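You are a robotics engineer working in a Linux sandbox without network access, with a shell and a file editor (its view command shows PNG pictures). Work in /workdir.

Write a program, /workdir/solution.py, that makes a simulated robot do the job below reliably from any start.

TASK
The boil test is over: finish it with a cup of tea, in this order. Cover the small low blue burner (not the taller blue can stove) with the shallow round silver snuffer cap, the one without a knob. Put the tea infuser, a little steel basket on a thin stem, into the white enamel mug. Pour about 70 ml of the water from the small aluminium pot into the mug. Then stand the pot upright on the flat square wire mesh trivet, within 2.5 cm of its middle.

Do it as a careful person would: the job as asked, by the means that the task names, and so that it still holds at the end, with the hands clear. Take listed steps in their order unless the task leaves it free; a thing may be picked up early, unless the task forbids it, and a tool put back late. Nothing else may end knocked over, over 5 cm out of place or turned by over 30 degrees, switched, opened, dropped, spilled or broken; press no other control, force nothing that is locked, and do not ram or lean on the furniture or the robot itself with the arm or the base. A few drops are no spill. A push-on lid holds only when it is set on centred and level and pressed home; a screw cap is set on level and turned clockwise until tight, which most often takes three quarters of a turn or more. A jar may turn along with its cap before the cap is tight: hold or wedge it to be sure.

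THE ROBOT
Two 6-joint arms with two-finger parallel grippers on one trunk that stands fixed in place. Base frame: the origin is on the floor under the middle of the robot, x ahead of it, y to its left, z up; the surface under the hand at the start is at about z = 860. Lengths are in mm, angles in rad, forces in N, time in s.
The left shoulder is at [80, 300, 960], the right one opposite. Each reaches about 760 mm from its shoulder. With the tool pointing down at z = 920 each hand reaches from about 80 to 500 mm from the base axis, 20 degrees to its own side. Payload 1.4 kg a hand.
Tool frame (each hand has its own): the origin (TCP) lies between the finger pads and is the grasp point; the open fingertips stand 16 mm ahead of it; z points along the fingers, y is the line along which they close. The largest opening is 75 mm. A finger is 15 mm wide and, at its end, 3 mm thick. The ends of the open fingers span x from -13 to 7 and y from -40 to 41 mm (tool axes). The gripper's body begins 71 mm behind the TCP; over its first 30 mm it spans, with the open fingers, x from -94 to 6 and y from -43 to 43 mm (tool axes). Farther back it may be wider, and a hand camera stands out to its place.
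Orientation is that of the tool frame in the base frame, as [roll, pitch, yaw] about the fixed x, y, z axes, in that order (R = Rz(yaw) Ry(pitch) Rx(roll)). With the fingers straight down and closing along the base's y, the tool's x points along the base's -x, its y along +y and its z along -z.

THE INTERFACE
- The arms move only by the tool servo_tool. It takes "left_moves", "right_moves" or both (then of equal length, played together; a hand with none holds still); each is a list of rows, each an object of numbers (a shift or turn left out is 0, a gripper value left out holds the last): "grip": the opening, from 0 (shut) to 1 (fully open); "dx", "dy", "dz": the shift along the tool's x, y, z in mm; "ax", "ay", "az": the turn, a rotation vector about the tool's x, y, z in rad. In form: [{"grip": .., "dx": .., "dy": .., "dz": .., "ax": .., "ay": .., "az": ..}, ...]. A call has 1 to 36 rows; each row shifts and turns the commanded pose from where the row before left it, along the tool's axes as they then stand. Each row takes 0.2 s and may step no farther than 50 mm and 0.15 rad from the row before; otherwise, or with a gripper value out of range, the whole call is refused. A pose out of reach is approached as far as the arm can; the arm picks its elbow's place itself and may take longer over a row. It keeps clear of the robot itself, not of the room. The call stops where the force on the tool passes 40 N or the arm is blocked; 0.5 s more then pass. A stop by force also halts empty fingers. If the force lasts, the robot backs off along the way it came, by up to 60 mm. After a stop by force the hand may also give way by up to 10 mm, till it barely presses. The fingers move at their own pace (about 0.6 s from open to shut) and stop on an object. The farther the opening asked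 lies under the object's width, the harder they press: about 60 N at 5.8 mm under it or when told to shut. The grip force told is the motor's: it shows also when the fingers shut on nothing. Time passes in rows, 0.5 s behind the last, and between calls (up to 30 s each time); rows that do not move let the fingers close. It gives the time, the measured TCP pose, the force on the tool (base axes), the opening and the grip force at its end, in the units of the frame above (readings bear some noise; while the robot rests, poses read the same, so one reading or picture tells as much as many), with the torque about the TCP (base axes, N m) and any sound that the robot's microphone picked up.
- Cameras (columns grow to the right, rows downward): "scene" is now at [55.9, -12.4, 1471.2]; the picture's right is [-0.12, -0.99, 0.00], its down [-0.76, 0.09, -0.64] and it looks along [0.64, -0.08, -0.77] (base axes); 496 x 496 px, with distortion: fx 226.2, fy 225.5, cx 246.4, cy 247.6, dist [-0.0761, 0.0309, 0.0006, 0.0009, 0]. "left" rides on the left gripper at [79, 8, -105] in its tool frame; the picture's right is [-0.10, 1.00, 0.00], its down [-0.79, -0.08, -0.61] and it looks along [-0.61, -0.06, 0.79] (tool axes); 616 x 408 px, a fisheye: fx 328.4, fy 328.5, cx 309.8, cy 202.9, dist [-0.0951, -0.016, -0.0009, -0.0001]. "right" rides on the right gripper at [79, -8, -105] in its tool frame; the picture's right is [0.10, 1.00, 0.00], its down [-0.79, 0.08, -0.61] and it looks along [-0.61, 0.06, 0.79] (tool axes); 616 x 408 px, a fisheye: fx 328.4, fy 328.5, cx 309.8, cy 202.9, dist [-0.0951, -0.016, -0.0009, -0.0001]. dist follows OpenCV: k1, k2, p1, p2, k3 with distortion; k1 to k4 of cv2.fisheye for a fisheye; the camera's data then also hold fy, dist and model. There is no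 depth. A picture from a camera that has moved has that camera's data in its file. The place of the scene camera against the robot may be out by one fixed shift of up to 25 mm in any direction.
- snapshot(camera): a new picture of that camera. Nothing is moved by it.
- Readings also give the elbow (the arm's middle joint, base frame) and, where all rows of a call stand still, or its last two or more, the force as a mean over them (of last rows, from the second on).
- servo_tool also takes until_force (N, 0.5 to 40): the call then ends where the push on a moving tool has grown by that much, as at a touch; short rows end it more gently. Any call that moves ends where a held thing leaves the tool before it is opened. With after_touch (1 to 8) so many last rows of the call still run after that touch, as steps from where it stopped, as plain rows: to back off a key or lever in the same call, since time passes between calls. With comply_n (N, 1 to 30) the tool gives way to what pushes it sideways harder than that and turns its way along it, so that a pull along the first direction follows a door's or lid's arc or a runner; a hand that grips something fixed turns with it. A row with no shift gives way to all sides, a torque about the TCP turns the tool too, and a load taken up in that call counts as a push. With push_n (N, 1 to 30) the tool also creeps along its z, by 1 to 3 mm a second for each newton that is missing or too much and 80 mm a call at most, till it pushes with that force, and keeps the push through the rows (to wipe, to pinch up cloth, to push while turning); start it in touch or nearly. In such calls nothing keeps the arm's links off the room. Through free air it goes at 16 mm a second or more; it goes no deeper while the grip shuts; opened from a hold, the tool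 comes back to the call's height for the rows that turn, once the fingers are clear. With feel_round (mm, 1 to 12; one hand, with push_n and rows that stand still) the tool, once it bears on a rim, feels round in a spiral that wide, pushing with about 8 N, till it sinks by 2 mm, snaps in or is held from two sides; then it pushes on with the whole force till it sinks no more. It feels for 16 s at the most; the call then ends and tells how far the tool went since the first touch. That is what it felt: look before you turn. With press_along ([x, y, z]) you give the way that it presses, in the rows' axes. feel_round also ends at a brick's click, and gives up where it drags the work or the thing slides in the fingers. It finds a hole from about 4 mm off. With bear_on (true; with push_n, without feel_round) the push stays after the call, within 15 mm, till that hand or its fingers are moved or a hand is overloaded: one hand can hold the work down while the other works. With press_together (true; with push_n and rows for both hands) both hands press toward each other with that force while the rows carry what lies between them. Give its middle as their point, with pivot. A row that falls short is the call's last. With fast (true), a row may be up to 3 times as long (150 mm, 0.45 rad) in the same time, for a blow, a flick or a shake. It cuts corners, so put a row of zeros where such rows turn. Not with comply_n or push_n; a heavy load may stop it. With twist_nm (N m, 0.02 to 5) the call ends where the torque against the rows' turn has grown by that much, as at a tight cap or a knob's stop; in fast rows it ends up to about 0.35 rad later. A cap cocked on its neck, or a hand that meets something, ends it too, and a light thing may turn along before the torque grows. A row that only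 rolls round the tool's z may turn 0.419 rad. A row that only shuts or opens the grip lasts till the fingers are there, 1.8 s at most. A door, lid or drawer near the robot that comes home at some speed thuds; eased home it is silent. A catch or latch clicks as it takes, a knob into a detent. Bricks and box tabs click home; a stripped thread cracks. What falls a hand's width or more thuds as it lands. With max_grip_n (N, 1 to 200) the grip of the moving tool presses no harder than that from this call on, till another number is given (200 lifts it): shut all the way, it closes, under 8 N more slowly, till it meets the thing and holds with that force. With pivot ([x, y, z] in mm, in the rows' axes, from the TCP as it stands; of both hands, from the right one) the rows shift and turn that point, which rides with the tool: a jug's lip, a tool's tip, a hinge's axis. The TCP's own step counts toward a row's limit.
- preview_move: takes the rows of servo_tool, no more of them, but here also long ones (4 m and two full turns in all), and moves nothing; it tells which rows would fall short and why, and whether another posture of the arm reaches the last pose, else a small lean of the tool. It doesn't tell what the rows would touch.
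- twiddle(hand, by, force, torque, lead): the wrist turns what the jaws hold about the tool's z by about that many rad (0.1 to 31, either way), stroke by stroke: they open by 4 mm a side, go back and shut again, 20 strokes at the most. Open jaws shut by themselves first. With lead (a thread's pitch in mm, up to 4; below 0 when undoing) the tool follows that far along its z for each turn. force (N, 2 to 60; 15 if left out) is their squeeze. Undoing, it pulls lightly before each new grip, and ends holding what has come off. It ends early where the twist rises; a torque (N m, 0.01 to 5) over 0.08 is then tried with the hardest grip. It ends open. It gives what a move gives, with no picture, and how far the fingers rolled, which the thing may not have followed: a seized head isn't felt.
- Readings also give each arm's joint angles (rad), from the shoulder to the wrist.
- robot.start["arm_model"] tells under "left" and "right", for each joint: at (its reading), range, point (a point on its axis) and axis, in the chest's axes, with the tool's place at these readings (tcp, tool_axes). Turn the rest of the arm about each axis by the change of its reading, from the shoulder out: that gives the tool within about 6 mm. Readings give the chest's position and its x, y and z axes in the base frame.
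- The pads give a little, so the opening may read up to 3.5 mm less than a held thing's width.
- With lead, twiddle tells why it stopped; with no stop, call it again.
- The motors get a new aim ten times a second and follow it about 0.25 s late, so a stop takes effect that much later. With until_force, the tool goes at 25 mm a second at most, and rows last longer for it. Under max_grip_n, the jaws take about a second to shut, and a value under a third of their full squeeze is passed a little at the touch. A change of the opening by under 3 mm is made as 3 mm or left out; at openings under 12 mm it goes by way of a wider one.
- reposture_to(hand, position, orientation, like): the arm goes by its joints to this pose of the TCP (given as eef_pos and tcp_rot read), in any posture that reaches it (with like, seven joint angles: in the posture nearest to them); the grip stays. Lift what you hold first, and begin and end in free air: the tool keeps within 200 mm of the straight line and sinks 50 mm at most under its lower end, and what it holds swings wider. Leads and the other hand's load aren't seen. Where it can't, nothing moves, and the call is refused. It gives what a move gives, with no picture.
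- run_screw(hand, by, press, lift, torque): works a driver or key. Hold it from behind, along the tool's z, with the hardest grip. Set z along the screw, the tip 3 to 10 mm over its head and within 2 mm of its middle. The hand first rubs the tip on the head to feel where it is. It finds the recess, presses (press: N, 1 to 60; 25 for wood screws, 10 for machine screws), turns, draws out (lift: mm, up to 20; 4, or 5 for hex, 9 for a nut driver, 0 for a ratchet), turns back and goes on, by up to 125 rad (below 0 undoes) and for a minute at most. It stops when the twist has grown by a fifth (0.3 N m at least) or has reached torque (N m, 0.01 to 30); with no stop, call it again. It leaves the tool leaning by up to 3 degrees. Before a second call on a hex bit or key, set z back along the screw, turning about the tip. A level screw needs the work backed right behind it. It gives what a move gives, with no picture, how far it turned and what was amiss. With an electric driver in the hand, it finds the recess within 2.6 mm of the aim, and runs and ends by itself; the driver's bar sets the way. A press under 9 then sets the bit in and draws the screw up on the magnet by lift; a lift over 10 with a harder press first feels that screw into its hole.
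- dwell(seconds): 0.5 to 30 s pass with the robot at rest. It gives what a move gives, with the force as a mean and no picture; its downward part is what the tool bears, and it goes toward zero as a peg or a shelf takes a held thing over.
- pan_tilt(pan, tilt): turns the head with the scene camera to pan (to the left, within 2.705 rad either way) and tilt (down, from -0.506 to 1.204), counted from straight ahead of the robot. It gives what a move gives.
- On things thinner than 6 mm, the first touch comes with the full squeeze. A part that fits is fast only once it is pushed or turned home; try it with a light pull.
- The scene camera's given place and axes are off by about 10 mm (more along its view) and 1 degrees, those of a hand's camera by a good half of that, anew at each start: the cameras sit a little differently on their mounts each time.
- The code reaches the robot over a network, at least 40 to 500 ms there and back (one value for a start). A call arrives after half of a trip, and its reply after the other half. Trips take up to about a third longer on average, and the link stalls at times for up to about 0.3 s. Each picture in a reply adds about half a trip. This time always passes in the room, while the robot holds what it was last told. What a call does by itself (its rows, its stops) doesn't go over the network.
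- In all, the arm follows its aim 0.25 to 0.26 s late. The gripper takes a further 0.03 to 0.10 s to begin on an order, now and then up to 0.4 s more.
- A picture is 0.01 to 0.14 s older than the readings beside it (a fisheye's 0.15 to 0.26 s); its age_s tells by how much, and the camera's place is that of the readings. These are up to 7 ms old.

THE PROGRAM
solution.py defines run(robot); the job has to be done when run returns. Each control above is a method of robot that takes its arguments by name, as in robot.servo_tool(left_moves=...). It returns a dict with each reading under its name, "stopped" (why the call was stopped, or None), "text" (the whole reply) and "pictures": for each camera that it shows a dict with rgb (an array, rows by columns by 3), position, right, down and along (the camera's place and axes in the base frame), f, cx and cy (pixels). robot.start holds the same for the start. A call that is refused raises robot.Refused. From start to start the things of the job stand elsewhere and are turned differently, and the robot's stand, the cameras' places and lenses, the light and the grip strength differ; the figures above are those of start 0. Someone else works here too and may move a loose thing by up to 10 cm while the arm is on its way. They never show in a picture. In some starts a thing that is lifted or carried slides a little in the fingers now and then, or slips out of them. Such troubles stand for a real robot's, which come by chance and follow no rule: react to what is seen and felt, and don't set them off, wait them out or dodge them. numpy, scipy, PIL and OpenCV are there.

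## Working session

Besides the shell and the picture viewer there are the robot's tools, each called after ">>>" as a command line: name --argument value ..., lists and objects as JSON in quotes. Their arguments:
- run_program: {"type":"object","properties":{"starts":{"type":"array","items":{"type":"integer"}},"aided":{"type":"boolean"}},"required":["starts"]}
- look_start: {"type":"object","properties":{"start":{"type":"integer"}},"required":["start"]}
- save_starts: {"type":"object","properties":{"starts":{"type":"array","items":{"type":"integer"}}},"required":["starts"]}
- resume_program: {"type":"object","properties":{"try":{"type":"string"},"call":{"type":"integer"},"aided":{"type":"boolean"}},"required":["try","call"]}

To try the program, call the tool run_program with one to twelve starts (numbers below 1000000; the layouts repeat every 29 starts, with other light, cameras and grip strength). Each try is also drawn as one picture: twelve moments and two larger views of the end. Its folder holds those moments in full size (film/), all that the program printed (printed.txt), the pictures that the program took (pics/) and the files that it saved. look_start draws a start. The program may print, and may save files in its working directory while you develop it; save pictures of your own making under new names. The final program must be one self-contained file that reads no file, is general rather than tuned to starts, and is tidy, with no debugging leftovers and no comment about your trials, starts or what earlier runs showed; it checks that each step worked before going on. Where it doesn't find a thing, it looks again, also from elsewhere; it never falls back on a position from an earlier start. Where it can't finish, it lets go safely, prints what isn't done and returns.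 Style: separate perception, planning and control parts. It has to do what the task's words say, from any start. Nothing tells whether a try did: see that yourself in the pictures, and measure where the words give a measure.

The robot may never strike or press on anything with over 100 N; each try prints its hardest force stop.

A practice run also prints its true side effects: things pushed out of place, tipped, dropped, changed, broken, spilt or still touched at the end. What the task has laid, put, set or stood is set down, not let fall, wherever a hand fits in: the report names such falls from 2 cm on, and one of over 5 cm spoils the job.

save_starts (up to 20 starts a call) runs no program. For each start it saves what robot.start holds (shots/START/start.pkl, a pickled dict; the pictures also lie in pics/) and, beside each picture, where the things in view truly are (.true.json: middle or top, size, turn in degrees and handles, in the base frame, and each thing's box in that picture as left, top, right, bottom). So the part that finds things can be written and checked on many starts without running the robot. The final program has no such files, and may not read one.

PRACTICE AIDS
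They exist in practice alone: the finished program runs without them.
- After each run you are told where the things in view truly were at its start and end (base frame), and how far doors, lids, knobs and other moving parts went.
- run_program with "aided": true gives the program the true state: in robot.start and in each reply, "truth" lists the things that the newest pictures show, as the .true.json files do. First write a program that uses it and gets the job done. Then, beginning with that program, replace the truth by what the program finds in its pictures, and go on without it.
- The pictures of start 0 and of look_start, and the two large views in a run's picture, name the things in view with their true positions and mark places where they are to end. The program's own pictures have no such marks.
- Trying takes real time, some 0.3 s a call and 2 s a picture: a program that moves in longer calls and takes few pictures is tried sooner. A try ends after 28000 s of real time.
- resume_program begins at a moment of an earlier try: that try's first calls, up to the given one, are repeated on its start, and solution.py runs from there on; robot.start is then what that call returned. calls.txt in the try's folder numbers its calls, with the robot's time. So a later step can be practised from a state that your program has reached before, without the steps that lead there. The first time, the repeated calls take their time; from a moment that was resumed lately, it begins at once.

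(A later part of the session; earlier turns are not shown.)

```bash
cd /workdir/dev && cat src/6_arm.py; sed -n 1,230p src/7_job.py
```

```text
# ======================================================================================
# Control: one arm
# ======================================================================================

class Arm:
    """Moves one hand to true poses and takes its pictures."""

    ROW_TIME = 0.2
    BACKLASH = 0.12 * DEG
    MM_WORTH = np.array([1, 1, 1, 80, 80, 80])
    SAG_RANGE = np.array([[-20, -20, -16, -20, -20, -20], [20, 20, 28, 20, 20, 20]]) / MM_WORTH
    JIGGLE = np.outer([2, -2, 1.5, -1, 0], UP)

    def __init__(self, robot, model):
        self.robot, self.model, self.side, self.kin = robot, model, model.side, model.kin
        self.sign = 1 if self.side == "left" else -1
        self.q, self.slack, self.sag, self.load = self.kin.at, np.zeros(6), np.zeros(6), None
        self.note(robot.start)
        self.command = self.read

    def note(self, reply):
        def reading(name):
            return np.array(reply[f"{self.side}_{name}"], float)

        self.read = Pose(reading("eef_pos"), Rotation.from_euler("xyz", reading("tcp_rot")).as_matrix())
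        self.gap = float(reading("finger_gap"))
        self.stopped = reply["stopped"] or ("it fell short" if "out of reach" in reply["text"] else None)
        q = self.kin.inverse(self.read)[0]
        self.q, self.slack = q, np.clip(self.slack + (q - self.q) / self.BACKLASH, -1, 1)
        self.reply = reply  #DEV

    @property
    def pose(self):
        return self.read + self.model.error(self.q, self.read.pos, self.slack)

    def play(self, commands, grip=None, **options):
        """Sends a list of commanded poses, one for each row."""
        for first in range(0, len(commands), 36):
            rows = []
            for command in commands[first:first + 36]:
                step = self.command.inverse() @ command
                rows.append(dict(zip(("dx", "dy", "dz", "ax", "ay", "az"), map(float, [*step.pos, *turn_vector(step.R)]))))
                self.command = command
            if grip is not None:
                rows[0]["grip"] = float(np.clip(grip / OPENING, 0, 1))
            self.note(self.robot.servo_tool(**{f"{self.side}_moves": rows}, **options))
            DEV.lag.append((self.side, [self.kin.inverse(c)[0] for c in commands[first:first + 36]], self.q, DEV.t, bool(self.load), DEV.calls, (self.command - self.read)[:3], self.read.pos))  #DEV
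            if self.stopped:
                print("  STOP", DEV.calls, self.side, self.pose.pos.round(1), self.reply["text"][:400])  #DEV
                self.command = self.read
                raise Setback(f"the {self.side} arm stopped: {self.stopped}")

    def aim(self, pose):
        """The command that brings the tool to a true pose."""
        return self.model.as_read(pose, self.slack) + self.sag

    def follow(self, poses, speed=130.0):
        """Moves through true poses in straight lines; the speed is in mm/s."""
        self.sag[2] = max(self.sag[2], 0)
        commands = [self.command]
        for pose in poses:
            commands += commands[-1].steps_to(self.aim(pose), self.ROW_TIME * speed)
        self.play(commands[1:])

    def correction(self, pose):
        """The part of the way to a pose that small turns of the joints can make up."""
        J = self.kin.jacobian(self.q, self.read.pos) * self.MM_WORTH[:, None]
        turns = np.linalg.solve(J.T @ J + 45 ** 2 * np.eye(6), J.T @ ((pose - self.pose) * self.MM_WORTH))
        return J @ turns / self.MM_WORTH

    def settle(self, pose, within=2.0, tries=9, speed=50.0):
        """Eases to a true pose and works off the joints' sag there; gives the distance that is left.

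        Each move ends with a fading jiggle, which keeps the joints from sticking.
        """
        unsagged, step = self.model.as_read(pose, self.slack), np.zeros(6)
        for tried in range(tries):
            if tried:
                overshot = (self.correction(pose) * step)[:3].sum() < 0
                step = self.correction(pose) * (0.5 if overshot else 0.8)
                self.sag = np.clip(self.sag + step, *self.SAG_RANGE)
            goal = unsagged + self.sag
            self.play(self.command.steps_to(goal, self.ROW_TIME * speed) + [goal.shifted(shift) for shift in self.JIGGLE])
            DEV.offs.append((pose - self.pose)[:3].round(1))  #DEV
            if np.linalg.norm(self.correction(pose) * self.MM_WORTH) < within:
                break
        print("   settle", *[o[2] for o in DEV.offs[:-1]], DEV.offs[-1], round(np.linalg.norm((pose - self.pose)[3:]) / DEG, 1), "sag", self.sag[2].round(1)); DEV.offs.clear()  #DEV
        return np.linalg.norm(pose.pos - self.pose.pos)

    def arrive(self, pose, **options):
        if self.settle(pose, **options) > 7:
            raise Setback(f"something is in the way of the {self.side} hand")

    def grip(self, gap, force=None):
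        self.play([self.command] * 2, grip=gap, **({"max_grip_n": force} if force else {}))

    def picture(self):
        self.play([self.command])
        return View(self.side, self.robot.snapshot(camera=self.side)["pictures"][self.side])

    def look(self):
        """A view with the fingers masked and the pose that the arm's model gives."""
        view = self.picture()
        view.pose = view.read = self.read @ self.model.mount
        view = view.without(*(view.project(self.read.apply(shape)) for shape in [PALM_OUTLINE, *finger_outlines(self.gap)]))
        view.error_basis = self.kin.error_basis(self.q, self.slack, view.read.pos)
        self.model.bench.expect(view)
        DEV.view(view, self)  #DEV
        return self.model.bench.balance(view)


# ======================================================================================
# Control: looking, picking and placing
# ======================================================================================

class Hands:
    """The two arms at the bench; one works while the other waits at its side."""

    # Poses of the left hand (x, y, z, lean, swing, roll; angles in degrees); those of the right one are mirrored.
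    PARK = (300, 430, 1060, 8, 0, 0)
    OVER_BARE_WOOD = [(400, 320, 1030, 0, 0, 0), (330, 240, 1030, 0, 30, 0), (300, 120, 1040, 0, 0, 0)]
    OVERVIEWS = [(350, 170, 1080, 2, 0, 0), (440, 20, 1030, 15, 20, -20)]
    FAR_VIEWS = [(590, 130, 1080, 30, -15, 15), (480, 250, 1140, 35, -20, 0), (560, 60, 1020, 35, 10, 10)]

    def __init__(self, robot):
        self.robot, self.world = robot, World()
        self.bench = BenchMap(dict(scene=np.r_[[14.0] * 3, [0.7 * DEG] * 3],
                                   left=Kinematics.ERROR_SPREADS, right=Kinematics.ERROR_SPREADS))
        chest = np.array(robot.start["chest position"])
        self.arms = {side: Arm(robot, ArmModel(side, Kinematics(robot.start["arm_model"][side], chest), self.bench))
                     for side in ("left", "right")}
        self.arm, self.taken_at = self.arms["left"], None

    @property
    def planner(self):
        return Planner(self.arm.model, self.world.at, [self.arm.load.shape] if self.arm.load else [])

    def planners(self):
        return [Planner(arm.model, self.world.at) for arm in self.arms.values()]

    # ---- moving

    def travel(self, pose):
        self.arm.sag = np.zeros(6)
        self.arm.follow(self.planner.swing(self.arm.pose, pose))

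    def go(self, station):
        x, y, z, lean, swing, roll = station
        sign = self.arm.sign
        self.travel(self.arm.model.easy_pose(np.array([x, y * sign, z]), lean * DEG, swing * sign * DEG, roll * sign * DEG))

    def use(self, side):
        if side != self.arm.side:
            self.go(self.PARK)
            self.arm = self.arms[side]

    def route_to(self, pose):
        route = self.planner.route(self.arm.pose, pose, self.arm.load)
        if route is None:
            raise Setback(f"there is no clear way for the {self.arm.load.shape.name}")
        return route

    def carry(self, route):
        self.arm.follow(route, 85)
        self.check_grip()

    # ---- looking

    def prepare(self):
        """Learns where the cameras and hands truly are, and finds the things."""
        for side in self.arms:
            self.use(side)
            self.arm.follow([self.arm.model.easy_pose(self.arm.pose.pos + UP * rise) for rise in range(20, 130, 20)], 80)
            found = []
            for station in self.OVER_BARE_WOOD:
                self.go(station)
                found.append(find_mount(self.arm.picture(), self.arm.read, self.arm.gap))
                print("mount", side, round(found[-1][0], 2), found[-1][1].pos)  #DEV
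                if found[-1][0] > 0.85:
                    break
            self.arm.model.mount = max(found, key=lambda one: one[0])[1]
        self.use("left")
        self.bench.add(self.bench.balance(View("scene", self.robot.snapshot(camera="scene")["pictures"]["scene"])))
        DEV.view(self.bench.tops[0].view)  #DEV
        views = self.survey(self.OVERVIEWS + self.FAR_VIEWS)
        for side in self.arms: print("belief", side, (self.bench.belief[side][0][:19] / DEG).round(2))  #DEV
        for shape in (MUG, POT, BURNER, CAP, INFUSER, TRIVET):
            if not self.world.search(shape, views):
                self.search(shape)
        self.bench.note_clutter(self.world.at)

    def located_view(self):
        view = self.arm.look()
        ok = self.bench.locate(view)  #DEV
        print(f" v{len(DEV.views) - 1}", self.arm.side, ok, *view.info)  #DEV
        return view  #DEV
        self.bench.locate(view)
        return view

    def survey(self, stations):
        views = []
        for side, station in product(sorted(self.arms, key=self.arm.side.__ne__), stations):
            self.use(side)
            self.go(station)
            views.append(self.located_view())
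        return views

    def search(self, shape):
        for stations in (self.OVERVIEWS, self.OVER_BARE_WOOD + self.FAR_VIEWS[1:]):
            if self.world.search(shape, self.survey(stations)):
                return
        raise Trouble(f"the {shape.name} isn't to be seen")

    def observe(self, view):
        """Brings the things' places up to date; gives those that the view shows."""
        held = self.arm.load and self.arm.load.shape
        seen = [shape for shape in self.world.loose()
                if shape is not held and self.world.track(shape, view, near=160 if held else 300)]
        print(f"  v{len(DEV.views) - 1}", " | ".join(DEV.tracks)); DEV.tracks.clear()  #DEV
        return seen

    def close_view(self, shape, **angles):
        """A view from above of the thing's place, by the nearer hand that can take one; None if neither can."""
        place = self.world.at[shape].apply(UP * shape.height / 2)
        for planner in sorted(self.planners(), key=lambda one: apart(one.model.kin.base, place) - 120 * (one.model is self.arm.model)):
            pose = planner.viewpoint(place, np.hypot(shape.radius, shape.height / 2), **angles)
            if pose:
                self.use(planner.model.side)
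                self.travel(pose)
                return self.located_view()
        return None

    def inspect(self, shape):
        """Finds the thing anew from close by, and gives that view."""
        for _ in range(4):
            supposed = self.world.at[shape]
            view = self.close_view(shape)
            if view is None:
                raise Trouble(f"the {shape.name} is too far away")
            if shape not in self.observe(view):
                self.search(shape)
            elif apart(self.world.at[shape].pos, supposed.pos) < 15:
                self.world.doubtful.discard(shape)
                return view
        raise Trouble(f"the {shape.name} can't be made out")

    def glance(self):
        self.go(self.OVERVIEWS[0])
        self.observe(self.arm.look())

    # ---- handling

    def check_grip(self):
        if all(abs(self.arm.gap - width) > 6 for width in GRASP_STYLES[self.arm.load.shape].widths):
            raise Setback(f"the {self.arm.load.shape.name} isn't in the hand")

    def check_load(self):
        """Measures how the load sits in the fingers; gives the view."""
        arm, shape = self.arm, self.arm.load.shape
        view = arm.look()
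        self.check_grip()
        supposed = arm.pose @ arm.load.pose
        fit, seen = shape.pinpoint(view.whole(), supposed, hinge=arm.pose.R[:, 1])
        print(f"  v{len(DEV.views) - 1} load {fit:.2f} gap {arm.gap}", ((seen - supposed).reshape(2, 3) @ arm.pose.R / [[1], [DEG]]).round(1).ravel()[:5], DEV.cmp(shape, seen))  #DEV
        if fit > World.SEEN:
            arm.load = Load(shape, arm.pose.inverse() @ seen)
        self.world.at[shape] = arm.pose @ arm.load.pose
        return view

    def confirm(self, target):
        """Measures the load and what is under it in one view."""
        view, supposed = self.check_load(), self.world.at[target]
        fit, seen = target.pinpoint(self.world.unhidden(view, target), supposed)
        print(f"  confirm {fit:.2f}", seen.pos - supposed.pos, DEV.cmp(target, seen))  #DEV
        if fit < World.SEEN or np.linalg.norm(seen.pos - supposed.pos) > 16:
            self.world.doubtful.add(target)
            raise Setback(f"the {target.name} isn't under the {self.arm.load.shape.name}")
        return seen

    def pick(self, shape, planner, tool):
        self.use(planner.model.side)
        arm, supposed = self.arm, self.world.at[shape]
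        print(f"pick {shape.name} c{DEV.calls} {arm.side} lean {np.arccos(-tool.z[2]) / DEG:.0f} swing {wrap(bearing(tool.z) - planner.model.outward(tool.pos)) / DEG:.0f}", DEV.plan)  #DEV
        ready = planner.backed_off(tool)
        self.travel(ready)
        arm.arrive(ready, within=3)
        view = arm.look()
        fit, seen = shape.pinpoint(view, supposed)
        print(f"  v{len(DEV.views) - 1} ready {fit:.2f}", seen.pos - supposed.pos, DEV.cmp(shape, seen))  #DEV
        if fit < World.SEEN or np.linalg.norm(seen.pos - supposed.pos) > 11:
            self.observe(view)
            raise Setback(f"the {shape.name} isn't where it was")
        tool = tool.shifted(seen.pos - supposed.pos)
        arm.arrive(tool.shifted(-22 * tool.z))
        arm.arrive(tool)
        arm.grip(0, GRASP_STYLES[shape].force)
        print("  shut", arm.gap, (arm.pose - tool)[:3], "lag", (arm.command - arm.read)[:3], DEV.cmp(shape, seen))  #DEV
        held = arm.pose.inverse() @ seen
        arm.load, self.taken_at = Load(shape, Pose(held.pos * [1, 0, 1], held.R)), seen
        self.check_grip()
        arm.settle(planner.drawn_in(tool.shifted(15 * UP)) or tool, within=4)

    def lookout(self, route, view, target):
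        """How many poses along a route the hand's camera sees the target past the load, from close by; 0 if it never does."""
        arm, place = self.arm, self.world.at[target]
        view = view.without(*arm.load.shape.outlines(view, arm.pose @ arm.load.pose))
        gaps = np.array([apart(tool.pos, place.pos) for tool in route]) - target.radius - arm.load.shape.radius
        sights = np.array([target.in_sight(view, arm.pose @ tool.inverse() @ place) for tool in route])
        worth = np.where((gaps > 30) & (sights > 0.65), np.minimum(sights, 0.85) - np.abs(gaps - 60) / 1000, 0)
        return np.r_[0, worth].argmax()

    def bring_to(self, target, pose_at_target):
        """Carries the load to a pose that depends on the target's place, following the target if it is moved."""
        view = self.check_load()
        for _ in range(4):
            supposed, route = self.world.at[target], self.route_to(pose_at_target())
            halt = self.lookout(route, view, target)
            print("  route", halt, len(route))  #DEV
            for leg in filter(None, (route[:halt], route[halt:])):
                self.carry(leg)
                self.arm.settle(leg[-1], within=3)
                view = self.check_load()
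                if target not in self.observe(view) and self.world.in_sight(target, view) > 0.7:
                    raise Setback(f"the {target.name} isn't where it was")
                if apart(self.world.at[target].pos, supposed.pos) > 10:
                    break
            else:
                return
        raise Setback(f"the {target.name} doesn't stay in its place")

    def over(self, foot):
        planner, arm = self.planner, self.arm
        for margin in EASY + TIGHT + [LEAST]:
            above = planner.first_with_route(arm.pose, planner.over(arm.load, foot, margin), arm.load)
            if above:
                return above
        raise Setback(f"the {arm.load.shape.name} can't be set down there as it is held")

    def lower(self, foot):
        """Lowers the load, as it is turned, till it stands at the place under it."""
        arm = self.arm
```

```bash
cd /workdir/dev && sed -n 231,460p src/7_job.py; cat src/devtools.py; cat sm.py
```

```text
        upright = turn(UP * bearing((arm.pose @ arm.load.pose).R[:, 0]))
        tool = self.planner.standing(arm.load, Pose(foot, upright), TIGHT[-1])
        descent = GRASP_STYLES[arm.load.shape].descent
        for height in (descent - 8, 10):
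            arm.arrive(tool.shifted(UP * height), speed=40)
        arm.settle(tool.shifted(-UP), tries=4, speed=25)
        print("  down", (arm.pose - tool)[:3], "lag", (arm.command - arm.read)[:3])  #DEV

    def release(self, floor):
        arm = self.arm
        self.world.at[arm.load.shape] = (arm.pose @ arm.load.pose).levelled(floor)
        arm.load = None
        arm.follow([arm.pose])
        arm.grip(arm.gap + 15)
        arm.follow([self.planner.backed_off(arm.pose) or arm.pose], 50)
        arm.grip(OPENING)

    def put_down(self, foot):
        self.check_load()
        self.carry(self.route_to(self.over(foot)))
        self.check_load()
        self.lower(foot)
        self.release(foot[2])

    def level(self):
        """Turns a tipped load upright."""
        arm = self.arm
        axis = (arm.pose @ arm.load.pose).z
        if axis[2] < np.cos(15 * DEG):
            arm.follow([arm.pose + np.r_[18 * UP, unit(np.cross(axis, UP)) * np.arccos(axis[2])]], 110)

    def let_go(self):
        """Stands what the hand still holds back where it came from."""
        arm, load = self.arm, self.arm.load
        if load:
            self.world.doubtful.add(load.shape)
            arm.play([arm.command] * 3)
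            if arm.gap > 2:
                self.level()
                tool = load.tool_for(self.taken_at)
                if apart(arm.pose.pos, tool.pos) > 10:
                    arm.follow(self.planner.route(arm.pose, tool, load) or self.planner.high_route(arm.pose, tool, load), 60)
                arm.settle(tool, tries=3)
            self.release(load.shape.floor)
        elif arm.gap < OPENING - 3:
            arm.grip(OPENING)

    def take(self, shape, goals, also_movable=()):
        """Picks a thing up so that it can be taken to a goal; where that is hard, first makes it easier to get at."""
        for moves_left in (2, 1, 0):
            self.inspect(shape)
            taken, choice, foot = plan_taking(self.planners(), shape, goals, [*also_movable, shape] if moves_left else [])
            if foot is not None: print("shift", taken.name, foot)  #DEV
            self.pick(taken, *choice)
            if foot is None:
                return
            self.put_down(foot)


# ======================================================================================
# Control: the job
# ======================================================================================

class Job:
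    """Each step does its work and then checks it; one that hasn't worked raises Setback and is begun again."""

    WANTED, TOO_LITTLE = 70.0, 54.0
    TRIES = 8
    CAP_SEAT, MUG_FLOOR = 8.0, 3.5

    def __init__(self, robot):
        self.hands = Hands(robot)
        self.world, self.at = self.hands.world, self.hands.world.at
        self.poured, self.before_pour = 0.0, None

    def attempt(self, step):
        for tries_left in reversed(range(self.TRIES)):
            try:
                self.hands.let_go()
                for shape in filter(self.world.doubtful.__contains__, self.world.loose()):
                    self.hands.inspect(shape)
                return step()
            except Setback as setback:
                print("SETBACK", DEV.calls, setback)  #DEV
                if not tries_left:
                    raise

    def snuff(self):
        def seat():
            return self.at[BURNER].pos + UP * self.CAP_SEAT

        hands = self.hands
        hands.take(CAP, goals_at(seat()), also_movable=[INFUSER])
        hands.bring_to(BURNER, lambda: hands.over(seat()))
        burner = hands.confirm(BURNER)
        self.at[BURNER] = burner.levelled(BURNER.floor)
        hands.lower(burner.pos + UP * self.CAP_SEAT)
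        hands.release(seat()[2])
        uncovered = self.world.track(BURNER, hands.inspect(CAP), sight=0)
        print("  END", self.at[CAP].pos - self.at[BURNER].pos, DEV.tracks.pop(), DEV.say("cap"), DEV.say("burner"))  #DEV
        if uncovered or apart(self.at[CAP].pos, self.at[BURNER].pos) > 20:
            raise Setback("the cap isn't on the burner")
        self.world.join(BURNER, CAP)

    def infuse(self):
        def seat():
            return self.at[MUG].pos + UP * self.MUG_FLOOR + out_of_stream

        hands = self.hands
        hands.glance()
        pouring = choose_grasp(hands.planners(), POT, self.can_serve(75 * DEG), EASY)
        out_of_stream = -14 * heading((pouring[0] if pouring else hands.arms["right"]).model.outward(self.at[MUG].pos))
        hands.take(INFUSER, goals_at(seat()))
        hands.bring_to(MUG, lambda: hands.over(seat()))
        hands.lower(seat())
        hands.release(seat()[2])
        view = hands.inspect(MUG)
        fit, seen = STEM.find([view], self.at[MUG].pos + UP * self.MUG_FLOOR, MUG.radius - INFUSER.radius)
        print(f"  END {fit:.2f}", DEV.say("infuser"), DEV.say("mug"))  #DEV
        if fit < World.SEEN:
            raise Setback("the infuser isn't in the mug")
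        self.at[INFUSER] = seen
        self.world.join(INFUSER, MUG)

    def trivet_top(self):
        return self.at[TRIVET].pos + UP * TRIVET.height

    def can_serve(self, tilt):
        """The goals for a pot that is first to be tipped so far over the mug."""
        def goals(planner, load, margin):
            ends = list(islice(planner.over(load, self.trivet_top(), margin), 2))
            return ends if ends and (not tilt or any(planner.pours(load, tilt, margin.reach))) else []
        return goals

    def measure_pot(self):
        """The volume in the pot, or None if no two views agree on it; also finds its handle, and the trivet.

        A flat view gives the level best, but it takes a steep one to see the little that is left after a pour.
        """
        steepest = (37 if self.before_pour is None and not self.poured else 55) * DEG
        views, volumes, agreeing = [self.hands.inspect(POT)], [], []
        for view in filter(None, (self.hands.close_view(POT, swing=swing * DEG, roll=roll * DEG, steepest=steepest)
                                  for swing, roll in product([0, 25, -25], [0, 90, -90]))):
            views.append(view)
            self.at[POT] = POT.with_handle(views, self.at[POT])
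            volumes += filter(None, [Water.measure(view, POT.pinpoint(view, self.at[POT])[1])])
            agreeing = [(one + other) / 2 for one, other in combinations(volumes, 2) if abs(one - other) < 5]
            if len(volumes) > 2 and agreeing:
                break
        print("  water", len(views) - 1, np.round(volumes), end="")  #DEV
        print(" handle", round(bearing(self.at[POT].R[:, 0]) / DEG) - 120, DEV.say("pot"))  #DEV
        if apart(self.at[POT].pos, self.at[TRIVET].pos) < TRIVET.radius:
            self.world.track(TRIVET, views[0], sight=0)
            print("  END", DEV.tracks.pop(), self.at[POT].pos - self.at[TRIVET].pos, DEV.say("trivet"))  #DEV
        return max(agreeing, default=None)

    def pour(self, volume, last_tilt):
        def best():
            plan = next((one for spare in (18, LEAST.reach) for one in hands.planner.pours(arm.load, last_tilt, spare)), None)
            if plan is None:
                raise Setback("the pot can't be poured as it is held")
            return plan

        hands, arm = self.hands, self.hands.arm
        first_tilt = Water.tilt_keeping(volume, head=-4)
        hands.bring_to(MUG, lambda: best().tool(0))
        plan = best()
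        print(f"pour c{DEV.calls} {first_tilt / DEG:.1f} {last_tilt / DEG:.1f} way {bearing(plan.way) / DEG:.0f} hand {bearing(plan.tool(0).z) / DEG:.0f} cost {DEV.pour_cost}")  #DEV
        DEV.way = plan.way  #DEV
        hands.carry(hands.route_to(plan.tool(0)))
        arm.follow([plan.tool(tilt) for tilt in np.linspace(0, first_tilt, 6)], 60)
        arm.settle(plan.tool(first_tilt))
        things = {**self.at, MUG: hands.confirm(MUG)}
        plan = Pour(Planner(arm.model, things, [POT]), arm.load, plan.upright, plan.way)
        arm.settle(plan.tool(first_tilt))
        self.before_pour = volume
        arm.play([arm.aim(tool) for tool in plan.stroke(first_tilt, last_tilt)], fast=True)
        hands.check_load()  #DEV
        hands.level()

    def serve(self):
        """Pours what is still missing and stands the pot on the trivet, till both are seen to be done."""
        hands = self.hands
        for _ in range(4):
            volume = self.measure_pot()
            if self.before_pour is not None:
                self.poured = self.WANTED if volume is None else self.poured + self.before_pour - volume
                print("  POURED", self.poured)  #DEV
                self.before_pour = None
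            enough = self.poured > self.TOO_LITTLE
            if enough and apart(self.at[POT].pos, self.at[TRIVET].pos) < 16:
                DEV.tag = "after"; hands.travel(hands.planner.viewpoint(self.at[MUG].pos - DEV.way * 50, 90) or hands.arm.pose); hands.arm.look()  #DEV
                return
            if not enough and volume is None:
                raise Setback("the water in the pot can't be made out")
            tilt = 0 if enough else Water.tilt_keeping(volume + self.poured - self.WANTED)
            hands.take(POT, self.can_serve(tilt))
            if tilt:
                self.pour(volume, tilt)
            hands.bring_to(TRIVET, lambda: hands.over(self.trivet_top()))
            hands.lower(self.trivet_top())
            hands.release(self.trivet_top()[2])
        raise Trouble(f"{self.poured:.0f} ml are poured")


def run(robot):
    job = Job(robot)
    DEV.job = job  #DEV
    steps = [("find the things", job.hands.prepare), ("cover the burner", job.snuff),
             ("put the infuser into the mug", job.infuse), ("pour the water and stand the pot on the trivet", job.serve)]
    try:
        while steps:
            DEV.tag = steps[0][0][:5]; print("==", steps[0][0], DEV.calls, DEV.t)  #DEV
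            job.attempt(steps[0][1])
            steps.pop(0)
    except (Trouble, robot.Refused) as trouble:
        print(f"Not done: {'; '.join(name for name, _ in steps)} ({trouble})")
    for _ in range(3):
        try:
            job.hands.let_go()
            return job.hands.go(Hands.PARK)
        except (Trouble, robot.Refused) as trouble:
            print(f"The hands aren't clear yet ({trouble})")
_run = run  #DEV
def run(robot): DEV.run(_run, robot)  #DEV
import pickle, sys, time, os
np.set_printoptions(precision=2, suppress=True, linewidth=200)
class Dev:
    def __init__(s): s.views=[]; s.truth={}; s.tag=''; s.calls=0; s.t=0; s.tracks=[]; s.offs=[]; s.lag=[]; s.states={}; s.job=None
    def wrap(s, robot):
        class W:
            def __getattr__(w, k):
                f=getattr(robot,k)
                if k in('start','Refused'): return f
                def call(**a):
                    if s.job: s.states[s.calls]=s.state()
                    r=f(**a); s.calls+=1; s.t=r.get('t',s.t)
                    for t in r.get('truth') or []: s.truth[t['name']]=t
                    for l in r['text'].split('\n'):
                        if 'sound' in l.lower() or 'heard' in l.lower(): print('  SOUND',l)
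                    return r
                return call
        for t in robot.start.get('truth') or []: s.truth[t['name']]=t
        return W()
    N=dict(cap='silver snuffer cap',burner='small blue burner',infuser='steel tea infuser',mug='enamel mug',pot='aluminium pot',trivet='square mesh trivet')
    def at(s,n):
        t=s.truth[s.N[n]]; return np.array([*t['centre'][:2],t['foot_top_z'][0]],float)
    def say(s,n):
        t=s.truth.get(s.N[n]); return t and f"{n} {t['centre']} yaw {t['yaw']} tilt {t['tilt']} z {t['foot_top_z']}"
    def cmp(s,shape,pose):
        n=shape.name.split()[-1];t=s.truth.get(s.N[n])
        if not t: return ''
        c=np.array(t['centre'],float)-dict(mug=16,pot=5).get(n,0)*heading((t['yaw']+90*(n=='pot'))*DEG)
        return f"vs truth {(pose.apply(UP*shape.height/2)-c).round(1)} tilt {np.arccos(min(pose.z[2],1))/DEG:.1f}/{t['tilt']}"
    def view(s, v, arm=None):
        v.tag=s.tag; v.truth={k:s.truth.get(n) for k,n in s.N.items()}; v.call=s.calls; v.t=s.t
        v.clear0=v.clear>0
        if arm: v.gap=arm.gap; v.mount=arm.model.mount; v.tool=arm.pose; v.load=arm.load and arm.load.shape.name; v.held=arm.load and arm.load.pose
        s.views.append(v)
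    def state(s):
        H=s.job.hands;P=lambda p:p and (p.pos.tolist(),p.R.tolist())
        return dict(at={k.name:P(p) for k,p in H.world.at.items()},joined={a.name:b.name for a,b in H.world.joined.items()},side=H.arm.side,taken=P(H.taken_at),
          belief={k:b[0].tolist() for k,b in H.bench.belief.items()},wood={k:w.tolist() for k,w in H.bench.wood.items()},
          arms={k:(P(a.command),a.sag.tolist(),a.load and (a.load.shape.name,P(a.load.pose)),P(a.model.mount)) for k,a in H.arms.items()})
    def restore(s,robot,d):
        J=Job(robot);H=J.hands;P=lambda p:p and Pose(np.array(p[0]),np.array(p[1]));B={S.name:S for S in(CAP,BURNER,POT,MUG,INFUSER,TRIVET)}
        H.world.at.update({B[k]:P(p) for k,p in d['at'].items()});H.world.joined={B[a]:B[b] for a,b in d['joined'].items()};H.arm=H.arms[d['side']];H.taken_at=P(d['taken'])
        H.bench.belief={k:(np.array(b),np.zeros((len(b),)*2)) for k,b in d['belief'].items()};H.bench.wood={k:np.float32(w) for k,w in d['wood'].items()}
        H.located_view=lambda: H.arm.look()
        for k,(c,sag,l,m) in d['arms'].items():
            a=H.arms[k];a.command=P(c);a.sag=np.array(sag);a.load=l and Load(B[l[0]],P(l[1]));a.model.mount=P(m)
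        return J
    def dump(s):
        pickle.dump(s.states,open('states.pkl','wb'))
        P=lambda p:(p.pos,p.R)
        out=[{k:(P(x) if isinstance(x,Pose) else x) for k,x in vars(v).items() if k in('camera','focal','centre','dist','fisheye','pose','read','error_basis','tag','truth','call','t','gap','mount','tool','load','held')}|dict(rgb=cv2.imencode('.png',v.rgb.astype(np.uint8))[1],clear=np.packbits(v.clear0)) for v in s.views]
        pickle.dump(s.lag,open('lag.pkl','wb'));pickle.dump(out,open('views.pkl','wb'))
    def run(s, main, robot):
        out=sys.stdout
        with open('log.txt','w') as f:
            sys.stdout=f
            try: main(s.wrap(robot))
            except BaseException:
                import traceback; traceback.print_exc(file=f); print('CRASH',traceback.format_exc()[-600:],file=out)
            finally:
                import resource; print('USE',resource.getrusage(0).ru_maxrss//1024,'MB',round(time.process_time()),'s cpu',round(s.t),'s',s.calls,'calls',file=f); sys.stdout=out; s.dump()
DEV=Dev()
import sys,glob,re
def big(t,k=5):
    x=[round(float(u)) for u in t.strip('[]').split()];return str(x).replace(' ','') if max(map(abs,x))>=k else ''
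for d in sorted(glob.glob(f'/workdir/runs/{sys.argv[1]}*')):
    L=open(d+'/log.txt').read();print('##',d.split('/')[-1],'search',*re.findall(r'search .*? (\d\.\d\d)',L),'unlocated',len(re.findall(r' v\d+ \w+ False',L)),'mount',*re.findall(r'mount \w+ (\S+)',L))
    o=[]
    for l in L.split('\n'):
        l=re.sub(r' +',' ',l).replace('[ ','[').replace(' ]',']').replace('.0,',',').replace('.0]',']')
        if m:=re.search(r'v(\d+) (ready) (\S+) (\[.*?\])',l): o.append(f'r{m[3][1:]}'+big(m[4]))
        elif m:=re.search(r'confirm (\S+) (\[.*?\])',l): o.append(f'c{m[1][1:]}'+big(m[2]))
        elif m:=re.search(r'v(\d+) load (\S+) gap (\S+) \[(.*?)\]',l):
            
            if big(m[4]) or float(m[2])<.4: o.append(f'v{m[1]}L{m[2][1:]}'+big(m[4]))
        elif m:=re.match(r' (shut \S+|down) (\[.*?\])',l):
            x=[float(t) for t in m[2][1:-1].split()]
            if big(m[2]): o.append(m[1]+big(m[2]))
        elif re.match(r'CAM|USE|pick|shift|pour|SETBACK|Not done| STOP| SOUND| POURED|\w*Error',l): o.append(l.strip()[:9 if 'POURED' in l else 110].replace('lean ','l').replace('swing ','s'))
        elif l.startswith(" water"): o.append(re.sub(r" v\d+ \w+ True.*| handle.*","",l).replace(" water ","w"))
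        elif l.startswith(' END'): o.append(re.sub(r' (sight|infuser|trivet).*','',l.strip()))
        elif l.startswith('==') and o: print(' ',' '.join(o).replace(', ',',').replace('pick ','').replace('snuffer ',''));o=[]
    print(' ',' '.join(o).replace(', ',',').replace('pick ','').replace('snuffer ',''))
```

>>> run_program --starts '[1,0,2,3]' --aided true

```text
start 1: the program ran to its end; ended at 788 s after 368 calls; force stops 0; side effects: none; picture: runs/038_start1/film.png
truly, at the start (base frame, mm): silver snuffer cap middle [622.0, 147.0, 871.0], turned -111.0 degrees; small blue burner middle [626.0, 8.0, 873.0], turned -140.0 degrees; steel tea infuser middle [540.0, 152.0, 912.0], turned -136.0 degrees; enamel mug middle [556.0, -243.0, 900.0], turned 116.0 degrees; aluminium pot middle [757.0, -48.0, 891.0], turned 93.0 degrees; mesh trivet top top [495.0, 30.0, 862.0], turned -90.0 degrees; square mesh trivet middle [495.0, 30.0, 861.0], turned -90.0 degrees; lighter trigger middle [617.0, 490.0, 881.0], slid to -0.0 (shut 0.0, open 3.0); scale power button middle [669.0, -182.0, 876.0], slid to -0.0 (shut 0.0, open 2.0); scale tare button middle [693.0, -265.0, 876.0], slid to -0.0 (shut 0.0, open 2.0); green long lighter middle [619.0, 463.0, 870.0], turned -86.0 degrees; teaspoon middle [605.0, -500.0, 867.0], turned -87.0 degrees; white bottle cap middle [740.0, -345.0, 867.0], turned -90.0 degrees; black digital scale middle [736.0, -207.0, 869.0], turned -74.0 degrees; aluminium pot lid middle [745.0, 405.0, 870.0], turned -90.0 degrees; stopwatch start button middle [717.0, 492.0, 878.0], slid to -0.0 (shut 0.0, open 2.0)
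truly, at the end (base frame, mm): silver snuffer cap middle [627.0, 7.0, 879.0], turned -123.0 degrees; small blue burner middle [626.0, 8.0, 873.0], turned -140.0 degrees; steel tea infuser middle [541.0, -258.0, 916.0], turned 161.0 degrees; enamel mug middle [556.0, -243.0, 900.0], turned 116.0 degrees; aluminium pot middle [491.0, 28.0, 891.0], turned 103.0 degrees; mesh trivet top top [495.0, 30.0, 862.0], turned -90.0 degrees; teaspoon middle [605.0, -500.0, 867.0], turned -87.0 degrees; green long lighter middle [619.0, 463.0, 870.0], turned -86.0 degrees
truly, parts that move: lighter trigger slides from 0 (shut) to 3 (open) mm: -0 at the start, -0 to -0 on the way, -0 at the end; scale power button slides from 0 (shut) to 2 (open) mm: -0 at the start, -0 to -0 on the way, -0 at the end; scale tare button slides from 0 (shut) to 2 (open) mm: -0 at the start, -0 to -0 on the way, -0 at the end; stopwatch start button slides from 0 (shut) to 2 (open) mm: -0 at the start, -0 to -0 on the way, -0 at the end; stopwatch reset button slides from 0 (shut) to 2 (open) mm: -0 at the start, -0 to -0 on the way, -0 at the end; thermometer power button slides from 0 (shut) to 2 (open) mm: -0 at the start, -0 to -0 on the way, -0 at the end; thermometer unit button slides from 0 (shut) to 2 (open) mm: -0 at the start, -0 to -0 on the way, -0 at the end; kit bin lid turns from 0 (shut) to 110 (open) degrees: -0 at the start, -0 to -0 on the way, -0 at the end

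start 0: the program ran to its end; ended at 464 s after 234 calls; force stops 0; side effects: none; picture: runs/038_start0/film.png
truly, at the start (base frame, mm): silver snuffer cap middle [626.0, 78.0, 871.0], turned 127.0 degrees; small blue burner middle [604.0, -21.0, 873.0], turned -23.0 degrees; steel tea infuser middle [535.0, 124.0, 912.0], turned 135.0 degrees; enamel mug middle [514.0, -343.0, 900.0], turned -36.0 degrees; aluminium pot middle [655.0, -151.0, 891.0], turned -160.0 degrees; mesh trivet top top [495.0, -70.0, 862.0], turned -90.0 degrees; lighter trigger middle [617.0, 390.0, 881.0], slid to -0.0 (shut 0.0, open 3.0); green long lighter middle [619.0, 363.0, 870.0], turned -86.0 degrees; square mesh trivet middle [495.0, -70.0, 861.0], turned -90.0 degrees; aluminium pot lid middle [745.0, 305.0, 870.0], turned -90.0 degrees; grey stopwatch middle [735.0, 400.0, 868.0], turned -102.0 degrees; scale power button middle [669.0, -282.0, 876.0], slid to -0.0 (shut 0.0, open 2.0); scale tare button middle [693.0, -365.0, 876.0], slid to -0.0 (shut 0.0, open 2.0); small measuring cup middle [795.0, 205.0, 880.0], turned -70.0 degrees; notebook middle [735.0, 535.0, 866.0], turned -86.0 degrees; pen middle [815.0, 400.0, 865.0], turned -82.0 degrees
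truly, at the end (base frame, mm): silver snuffer cap middle [605.0, -18.0, 879.0], turned 68.0 degrees; small blue burner middle [604.0, -21.0, 873.0], turned -23.0 degrees; steel tea infuser middle [495.0, -331.0, 916.0], turned 92.0 degrees; enamel mug middle [514.0, -343.0, 900.0], turned -36.0 degrees; aluminium pot middle [504.0, -72.0, 891.0], turned -130.0 degrees; mesh trivet top top [495.0, -70.0, 862.0], turned -90.0 degrees; lighter trigger middle [617.0, 390.0, 881.0], slid to -0.0 (shut 0.0, open 3.0); green long lighter middle [619.0, 363.0, 870.0], turned -86.0 degrees; teaspoon middle [605.0, -600.0, 867.0], turned -87.0 degrees; scale power button middle [669.0, -282.0, 876.0], slid to -0.0 (shut 0.0, open 2.0)
truly, parts that move: lighter trigger slides from 0 (shut) to 3 (open) mm: -0 at the start, -0 to -0 on the way, -0 at the end; scale power button slides from 0 (shut) to 2 (open) mm: -0 at the start, -0 to -0 on the way, -0 at the end; scale tare button slides from 0 (shut) to 2 (open) mm: -0 at the start, -0 to -0 on the way, -0 at the end; stopwatch start button slides from 0 (shut) to 2 (open) mm: -0 at the start, -0 to -0 on the way, -0 at the end; stopwatch reset button slides from 0 (shut) to 2 (open) mm: -0 at the start, -0 to -0 on the way, -0 at the end; thermometer power button slides from 0 (shut) to 2 (open) mm: -0 at the start, -0 to -0 on the way, -0 at the end

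start 2: the program ran to its end; ended at 393 s after 195 calls; force stops 0; side effects: pot tipped; spilled 20 ml or g; pot was dropped, not set down; something was spilt; picture: runs/038_start2/film.png
truly, at the start (base frame, mm): silver snuffer cap middle [693.0, 229.0, 871.0], turned -57.0 degrees; small blue burner middle [656.0, 140.0, 873.0], turned 167.0 degrees; steel tea infuser middle [499.0, 216.0, 912.0], turned 125.0 degrees; enamel mug middle [513.0, -174.0, 900.0], turned 161.0 degrees; aluminium pot middle [664.0, -11.0, 891.0], turned -83.0 degrees; mesh trivet top top [495.0, 80.0, 862.0], turned -90.0 degrees; square mesh trivet middle [495.0, 80.0, 861.0], turned -90.0 degrees; teaspoon middle [605.0, -450.0, 867.0], turned -87.0 degrees; scale tare button middle [693.0, -215.0, 876.0], slid to -0.0 (shut 0.0, open 2.0); scale power button middle [669.0, -132.0, 876.0], slid to -0.0 (shut 0.0, open 2.0); lighter trigger middle [617.0, 540.0, 881.0], slid to -0.0 (shut 0.0, open 3.0); green long lighter middle [619.0, 513.0, 870.0], turned -86.0 degrees; white bottle cap middle [740.0, -295.0, 867.0], turned -90.0 degrees; aluminium heat sheet middle [694.0, 80.0, 861.0], turned -90.0 degrees; black digital scale middle [736.0, -157.0, 869.0], turned -74.0 degrees; aluminium pot lid middle [745.0, 455.0, 870.0], turned -90.0 degrees
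truly, at the end (base frame, mm): silver snuffer cap middle [656.0, 139.0, 879.0], turned -35.0 degrees; small blue burner middle [656.0, 140.0, 873.0], turned 167.0 degrees; steel tea infuser middle [548.0, -195.0, 915.0], turned 86.0 degrees; enamel mug middle [516.0, -176.0, 900.0], turned 168.0 degrees; aluminium pot middle [530.0, -174.0, 952.0], turned -74.0 degrees; mesh trivet top top [495.0, 80.0, 862.0], turned -90.0 degrees; teaspoon middle [605.0, -450.0, 867.0], turned -87.0 degrees; lighter trigger middle [617.0, 540.0, 881.0], slid to -0.0 (shut 0.0, open 3.0); green long lighter middle [619.0, 513.0, 870.0], turned -86.0 degrees; sponge middle [640.0, -615.0, 876.0]; square mesh trivet middle [495.0, 80.0, 861.0], turned -90.0 degrees
truly, parts that move: scale tare button slides from 0 (shut) to 2 (open) mm: -0 at the start, -0 to -0 on the way, -0 at the end; scale power button slides from 0 (shut) to 2 (open) mm: -0 at the start, -0 to -0 on the way, -0 at the end; lighter trigger slides from 0 (shut) to 3 (open) mm: -0 at the start, -0 to -0 on the way, -0 at the end; stopwatch start button slides from 0 (shut) to 2 (open) mm: -0 at the start, -0 to -0 on the way, -0 at the end

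start 3: the program ran to its end; ended at 408 s after 203 calls; force stops 0; side effects: none; picture: runs/038_start3/film.png
truly, at the start (base frame, mm): silver snuffer cap middle [668.0, 132.0, 871.0], turned 37.0 degrees; small blue burner middle [600.0, -40.0, 873.0], turned -171.0 degrees; steel tea infuser middle [423.0, 55.0, 912.0], turned -67.0 degrees; enamel mug middle [447.0, -202.0, 900.0], turned -41.0 degrees; aluminium pot middle [713.0, -102.0, 891.0], turned 149.0 degrees; mesh trivet top top [495.0, -20.0, 862.0], turned -90.0 degrees; lighter trigger middle [617.0, 440.0, 881.0], slid to -0.0 (shut 0.0, open 3.0); green long lighter middle [619.0, 413.0, 870.0], turned -86.0 degrees; square mesh trivet middle [495.0, -20.0, 861.0], turned -90.0 degrees; stopwatch start button middle [717.0, 442.0, 878.0], slid to -0.0 (shut 0.0, open 2.0); aluminium pot lid middle [745.0, 355.0, 870.0], turned -90.0 degrees; stopwatch reset button middle [722.0, 465.0, 878.0], slid to -0.0 (shut 0.0, open 2.0); scale power button middle [669.0, -232.0, 876.0], slid to -0.0 (shut 0.0, open 2.0); grey stopwatch middle [735.0, 450.0, 868.0], turned -102.0 degrees; scale tare button middle [693.0, -315.0, 876.0], slid to -0.0 (shut 0.0, open 2.0); small measuring cup middle [795.0, 255.0, 880.0], turned -70.0 degrees
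truly, at the end (base frame, mm): silver snuffer cap middle [600.0, -41.0, 879.0], turned 10.0 degrees; small blue burner middle [600.0, -40.0, 873.0], turned -171.0 degrees; steel tea infuser middle [423.0, -198.0, 916.0], turned -95.0 degrees; enamel mug middle [447.0, -202.0, 900.0], turned -41.0 degrees; aluminium pot middle [493.0, -26.0, 891.0], turned 140.0 degrees; mesh trivet top top [495.0, -20.0, 862.0], turned -90.0 degrees; green long lighter middle [619.0, 413.0, 870.0], turned -86.0 degrees; teaspoon middle [605.0, -550.0, 867.0], turned -87.0 degrees
truly, parts that move: lighter trigger slides from 0 (shut) to 3 (open) mm: -0 at the start, -0 to -0 on the way, -0 at the end; stopwatch start button slides from 0 (shut) to 2 (open) mm: -0 at the start, -0 to -0 on the way, -0 at the end; stopwatch reset button slides from 0 (shut) to 2 (open) mm: -0 at the start, -0 to -0 on the way, -0 at the end; scale power button slides from 0 (shut) to 2 (open) mm: -0 at the start, -0 to -0 on the way, -0 at the end; scale tare button slides from 0 (shut) to 2 (open) mm: -0 at the start, -0 to -0 on the way, -0 at the end
```

```bash
cd /workdir/dev && python3 sm.py 038
```

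```text
## 038_start0 search 0.65 0.73 0.77 0.68 0.62 0.79 unlocated 0 mount 0.94 0.99
  cap c46 left l52 s50 (13,24,26) r.74 c.79 END [2.65 0.27 8.] bur 0.00
  infuser c96 right l50 s0 (24,24,22) r.66 END 0.77
  w3 [92. 93. 92.] pot c148 right l46 s-20 (24,24,5) r.65 pour c177 36.0 80.0 way 69 hand 25 cost 53 c.62 w6 [10. 10. 13.] END tri 0.74 [0 0] [3.65 0.92 2.] POURED 81 USE 603 MB 68 s cpu 464 s 234 calls
## 038_start1 search 0.70 0.64 0.83 0.63 0.65 0.82 unlocated 0 mount 0.99 0.96
  shift infuser [400. 0. 860.] infuser c46 left l28 s0 (24,24,0) r.69 cap c79 left l46 s0 (24,24,8) r.61 c.90[-5,2,2] END [8.23 -3.35 8.] bur 0.00
  infuser c135 right l34 s0 (24,24,6) r.77 END 0.57
  w3 [90. 84. 90.] shift pot [700. -80. 860.] pot c193 right l60 s5 (13,9,20) r.55 v36L.36 v37L.38 pot c228 right l60 s-5 (24,24,15) r.55 pour c250 36.9 81.8 way 70 hand 15 cost 6 c.56 SETBACK 269 the trivet isn't where it was w8 [17. 16. 14.] POURED 73 pot c316 right l60 s-5 (24,24,15) r.55 w3 [25. 27. 28.] END tri 0.73 [1 1] [0.65 -2.12 2.] USE 699 MB 112 s cpu 788 s 368 calls
## 038_start2 search 0.67 0.73 0.75 0.64 0.57 0.83 0.36 unlocated 0 mount 0.96 0.95
  cap c46 left l46 s-20 (24,24,13) r.79 c.90 END [1.71 -2.11 8.] bur 0.00
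  infuser c95 left l54 s0 (13,14,26) r.56 v21L.65[1,1,-10,0,0] v22L.63[-2,-1,12,0,0] END 0.72
  w3 [92. 92. 92.] pot c147 right l54 s0 (24,24,8) r.51 v32L.44[9,-3,22,0,11] STOP 173 right [515.4 -177.4 1048.4] t: 346.5 SETBACK 173 the right arm stopped: stopped in row 15 (right hand): the held thing left the tool; the commanded Not done: pour the water and stand the pot on the trivet (the pot is too far away) USE 595 MB 62 s cpu 393 s 195 calls
## 038_start3 search 0.67 0.72 0.76 0.61 0.64 0.82 unlocated 0 mount 0.94 0.99
  cap c46 left l48 s0 (24,24,10) r.71 c.91 END [1.1 -0.04 8.] bur 0.00
  infuser c90 right l28 s0 (24,24,0) r.69 END 0.69
  w3 [93. 92. 90.] pot c140 right l62 s20 (24,24,40) r.61 pour c160 36.2 80.3 way -58 hand -14 cost 19 c.70[-5,3,4] w3 [18. 14. 17.] END tri 0.66 [0 0] [2.84 -1.63 2.] POURED 74 USE 599 MB 60 s cpu 408 s 203 calls
```

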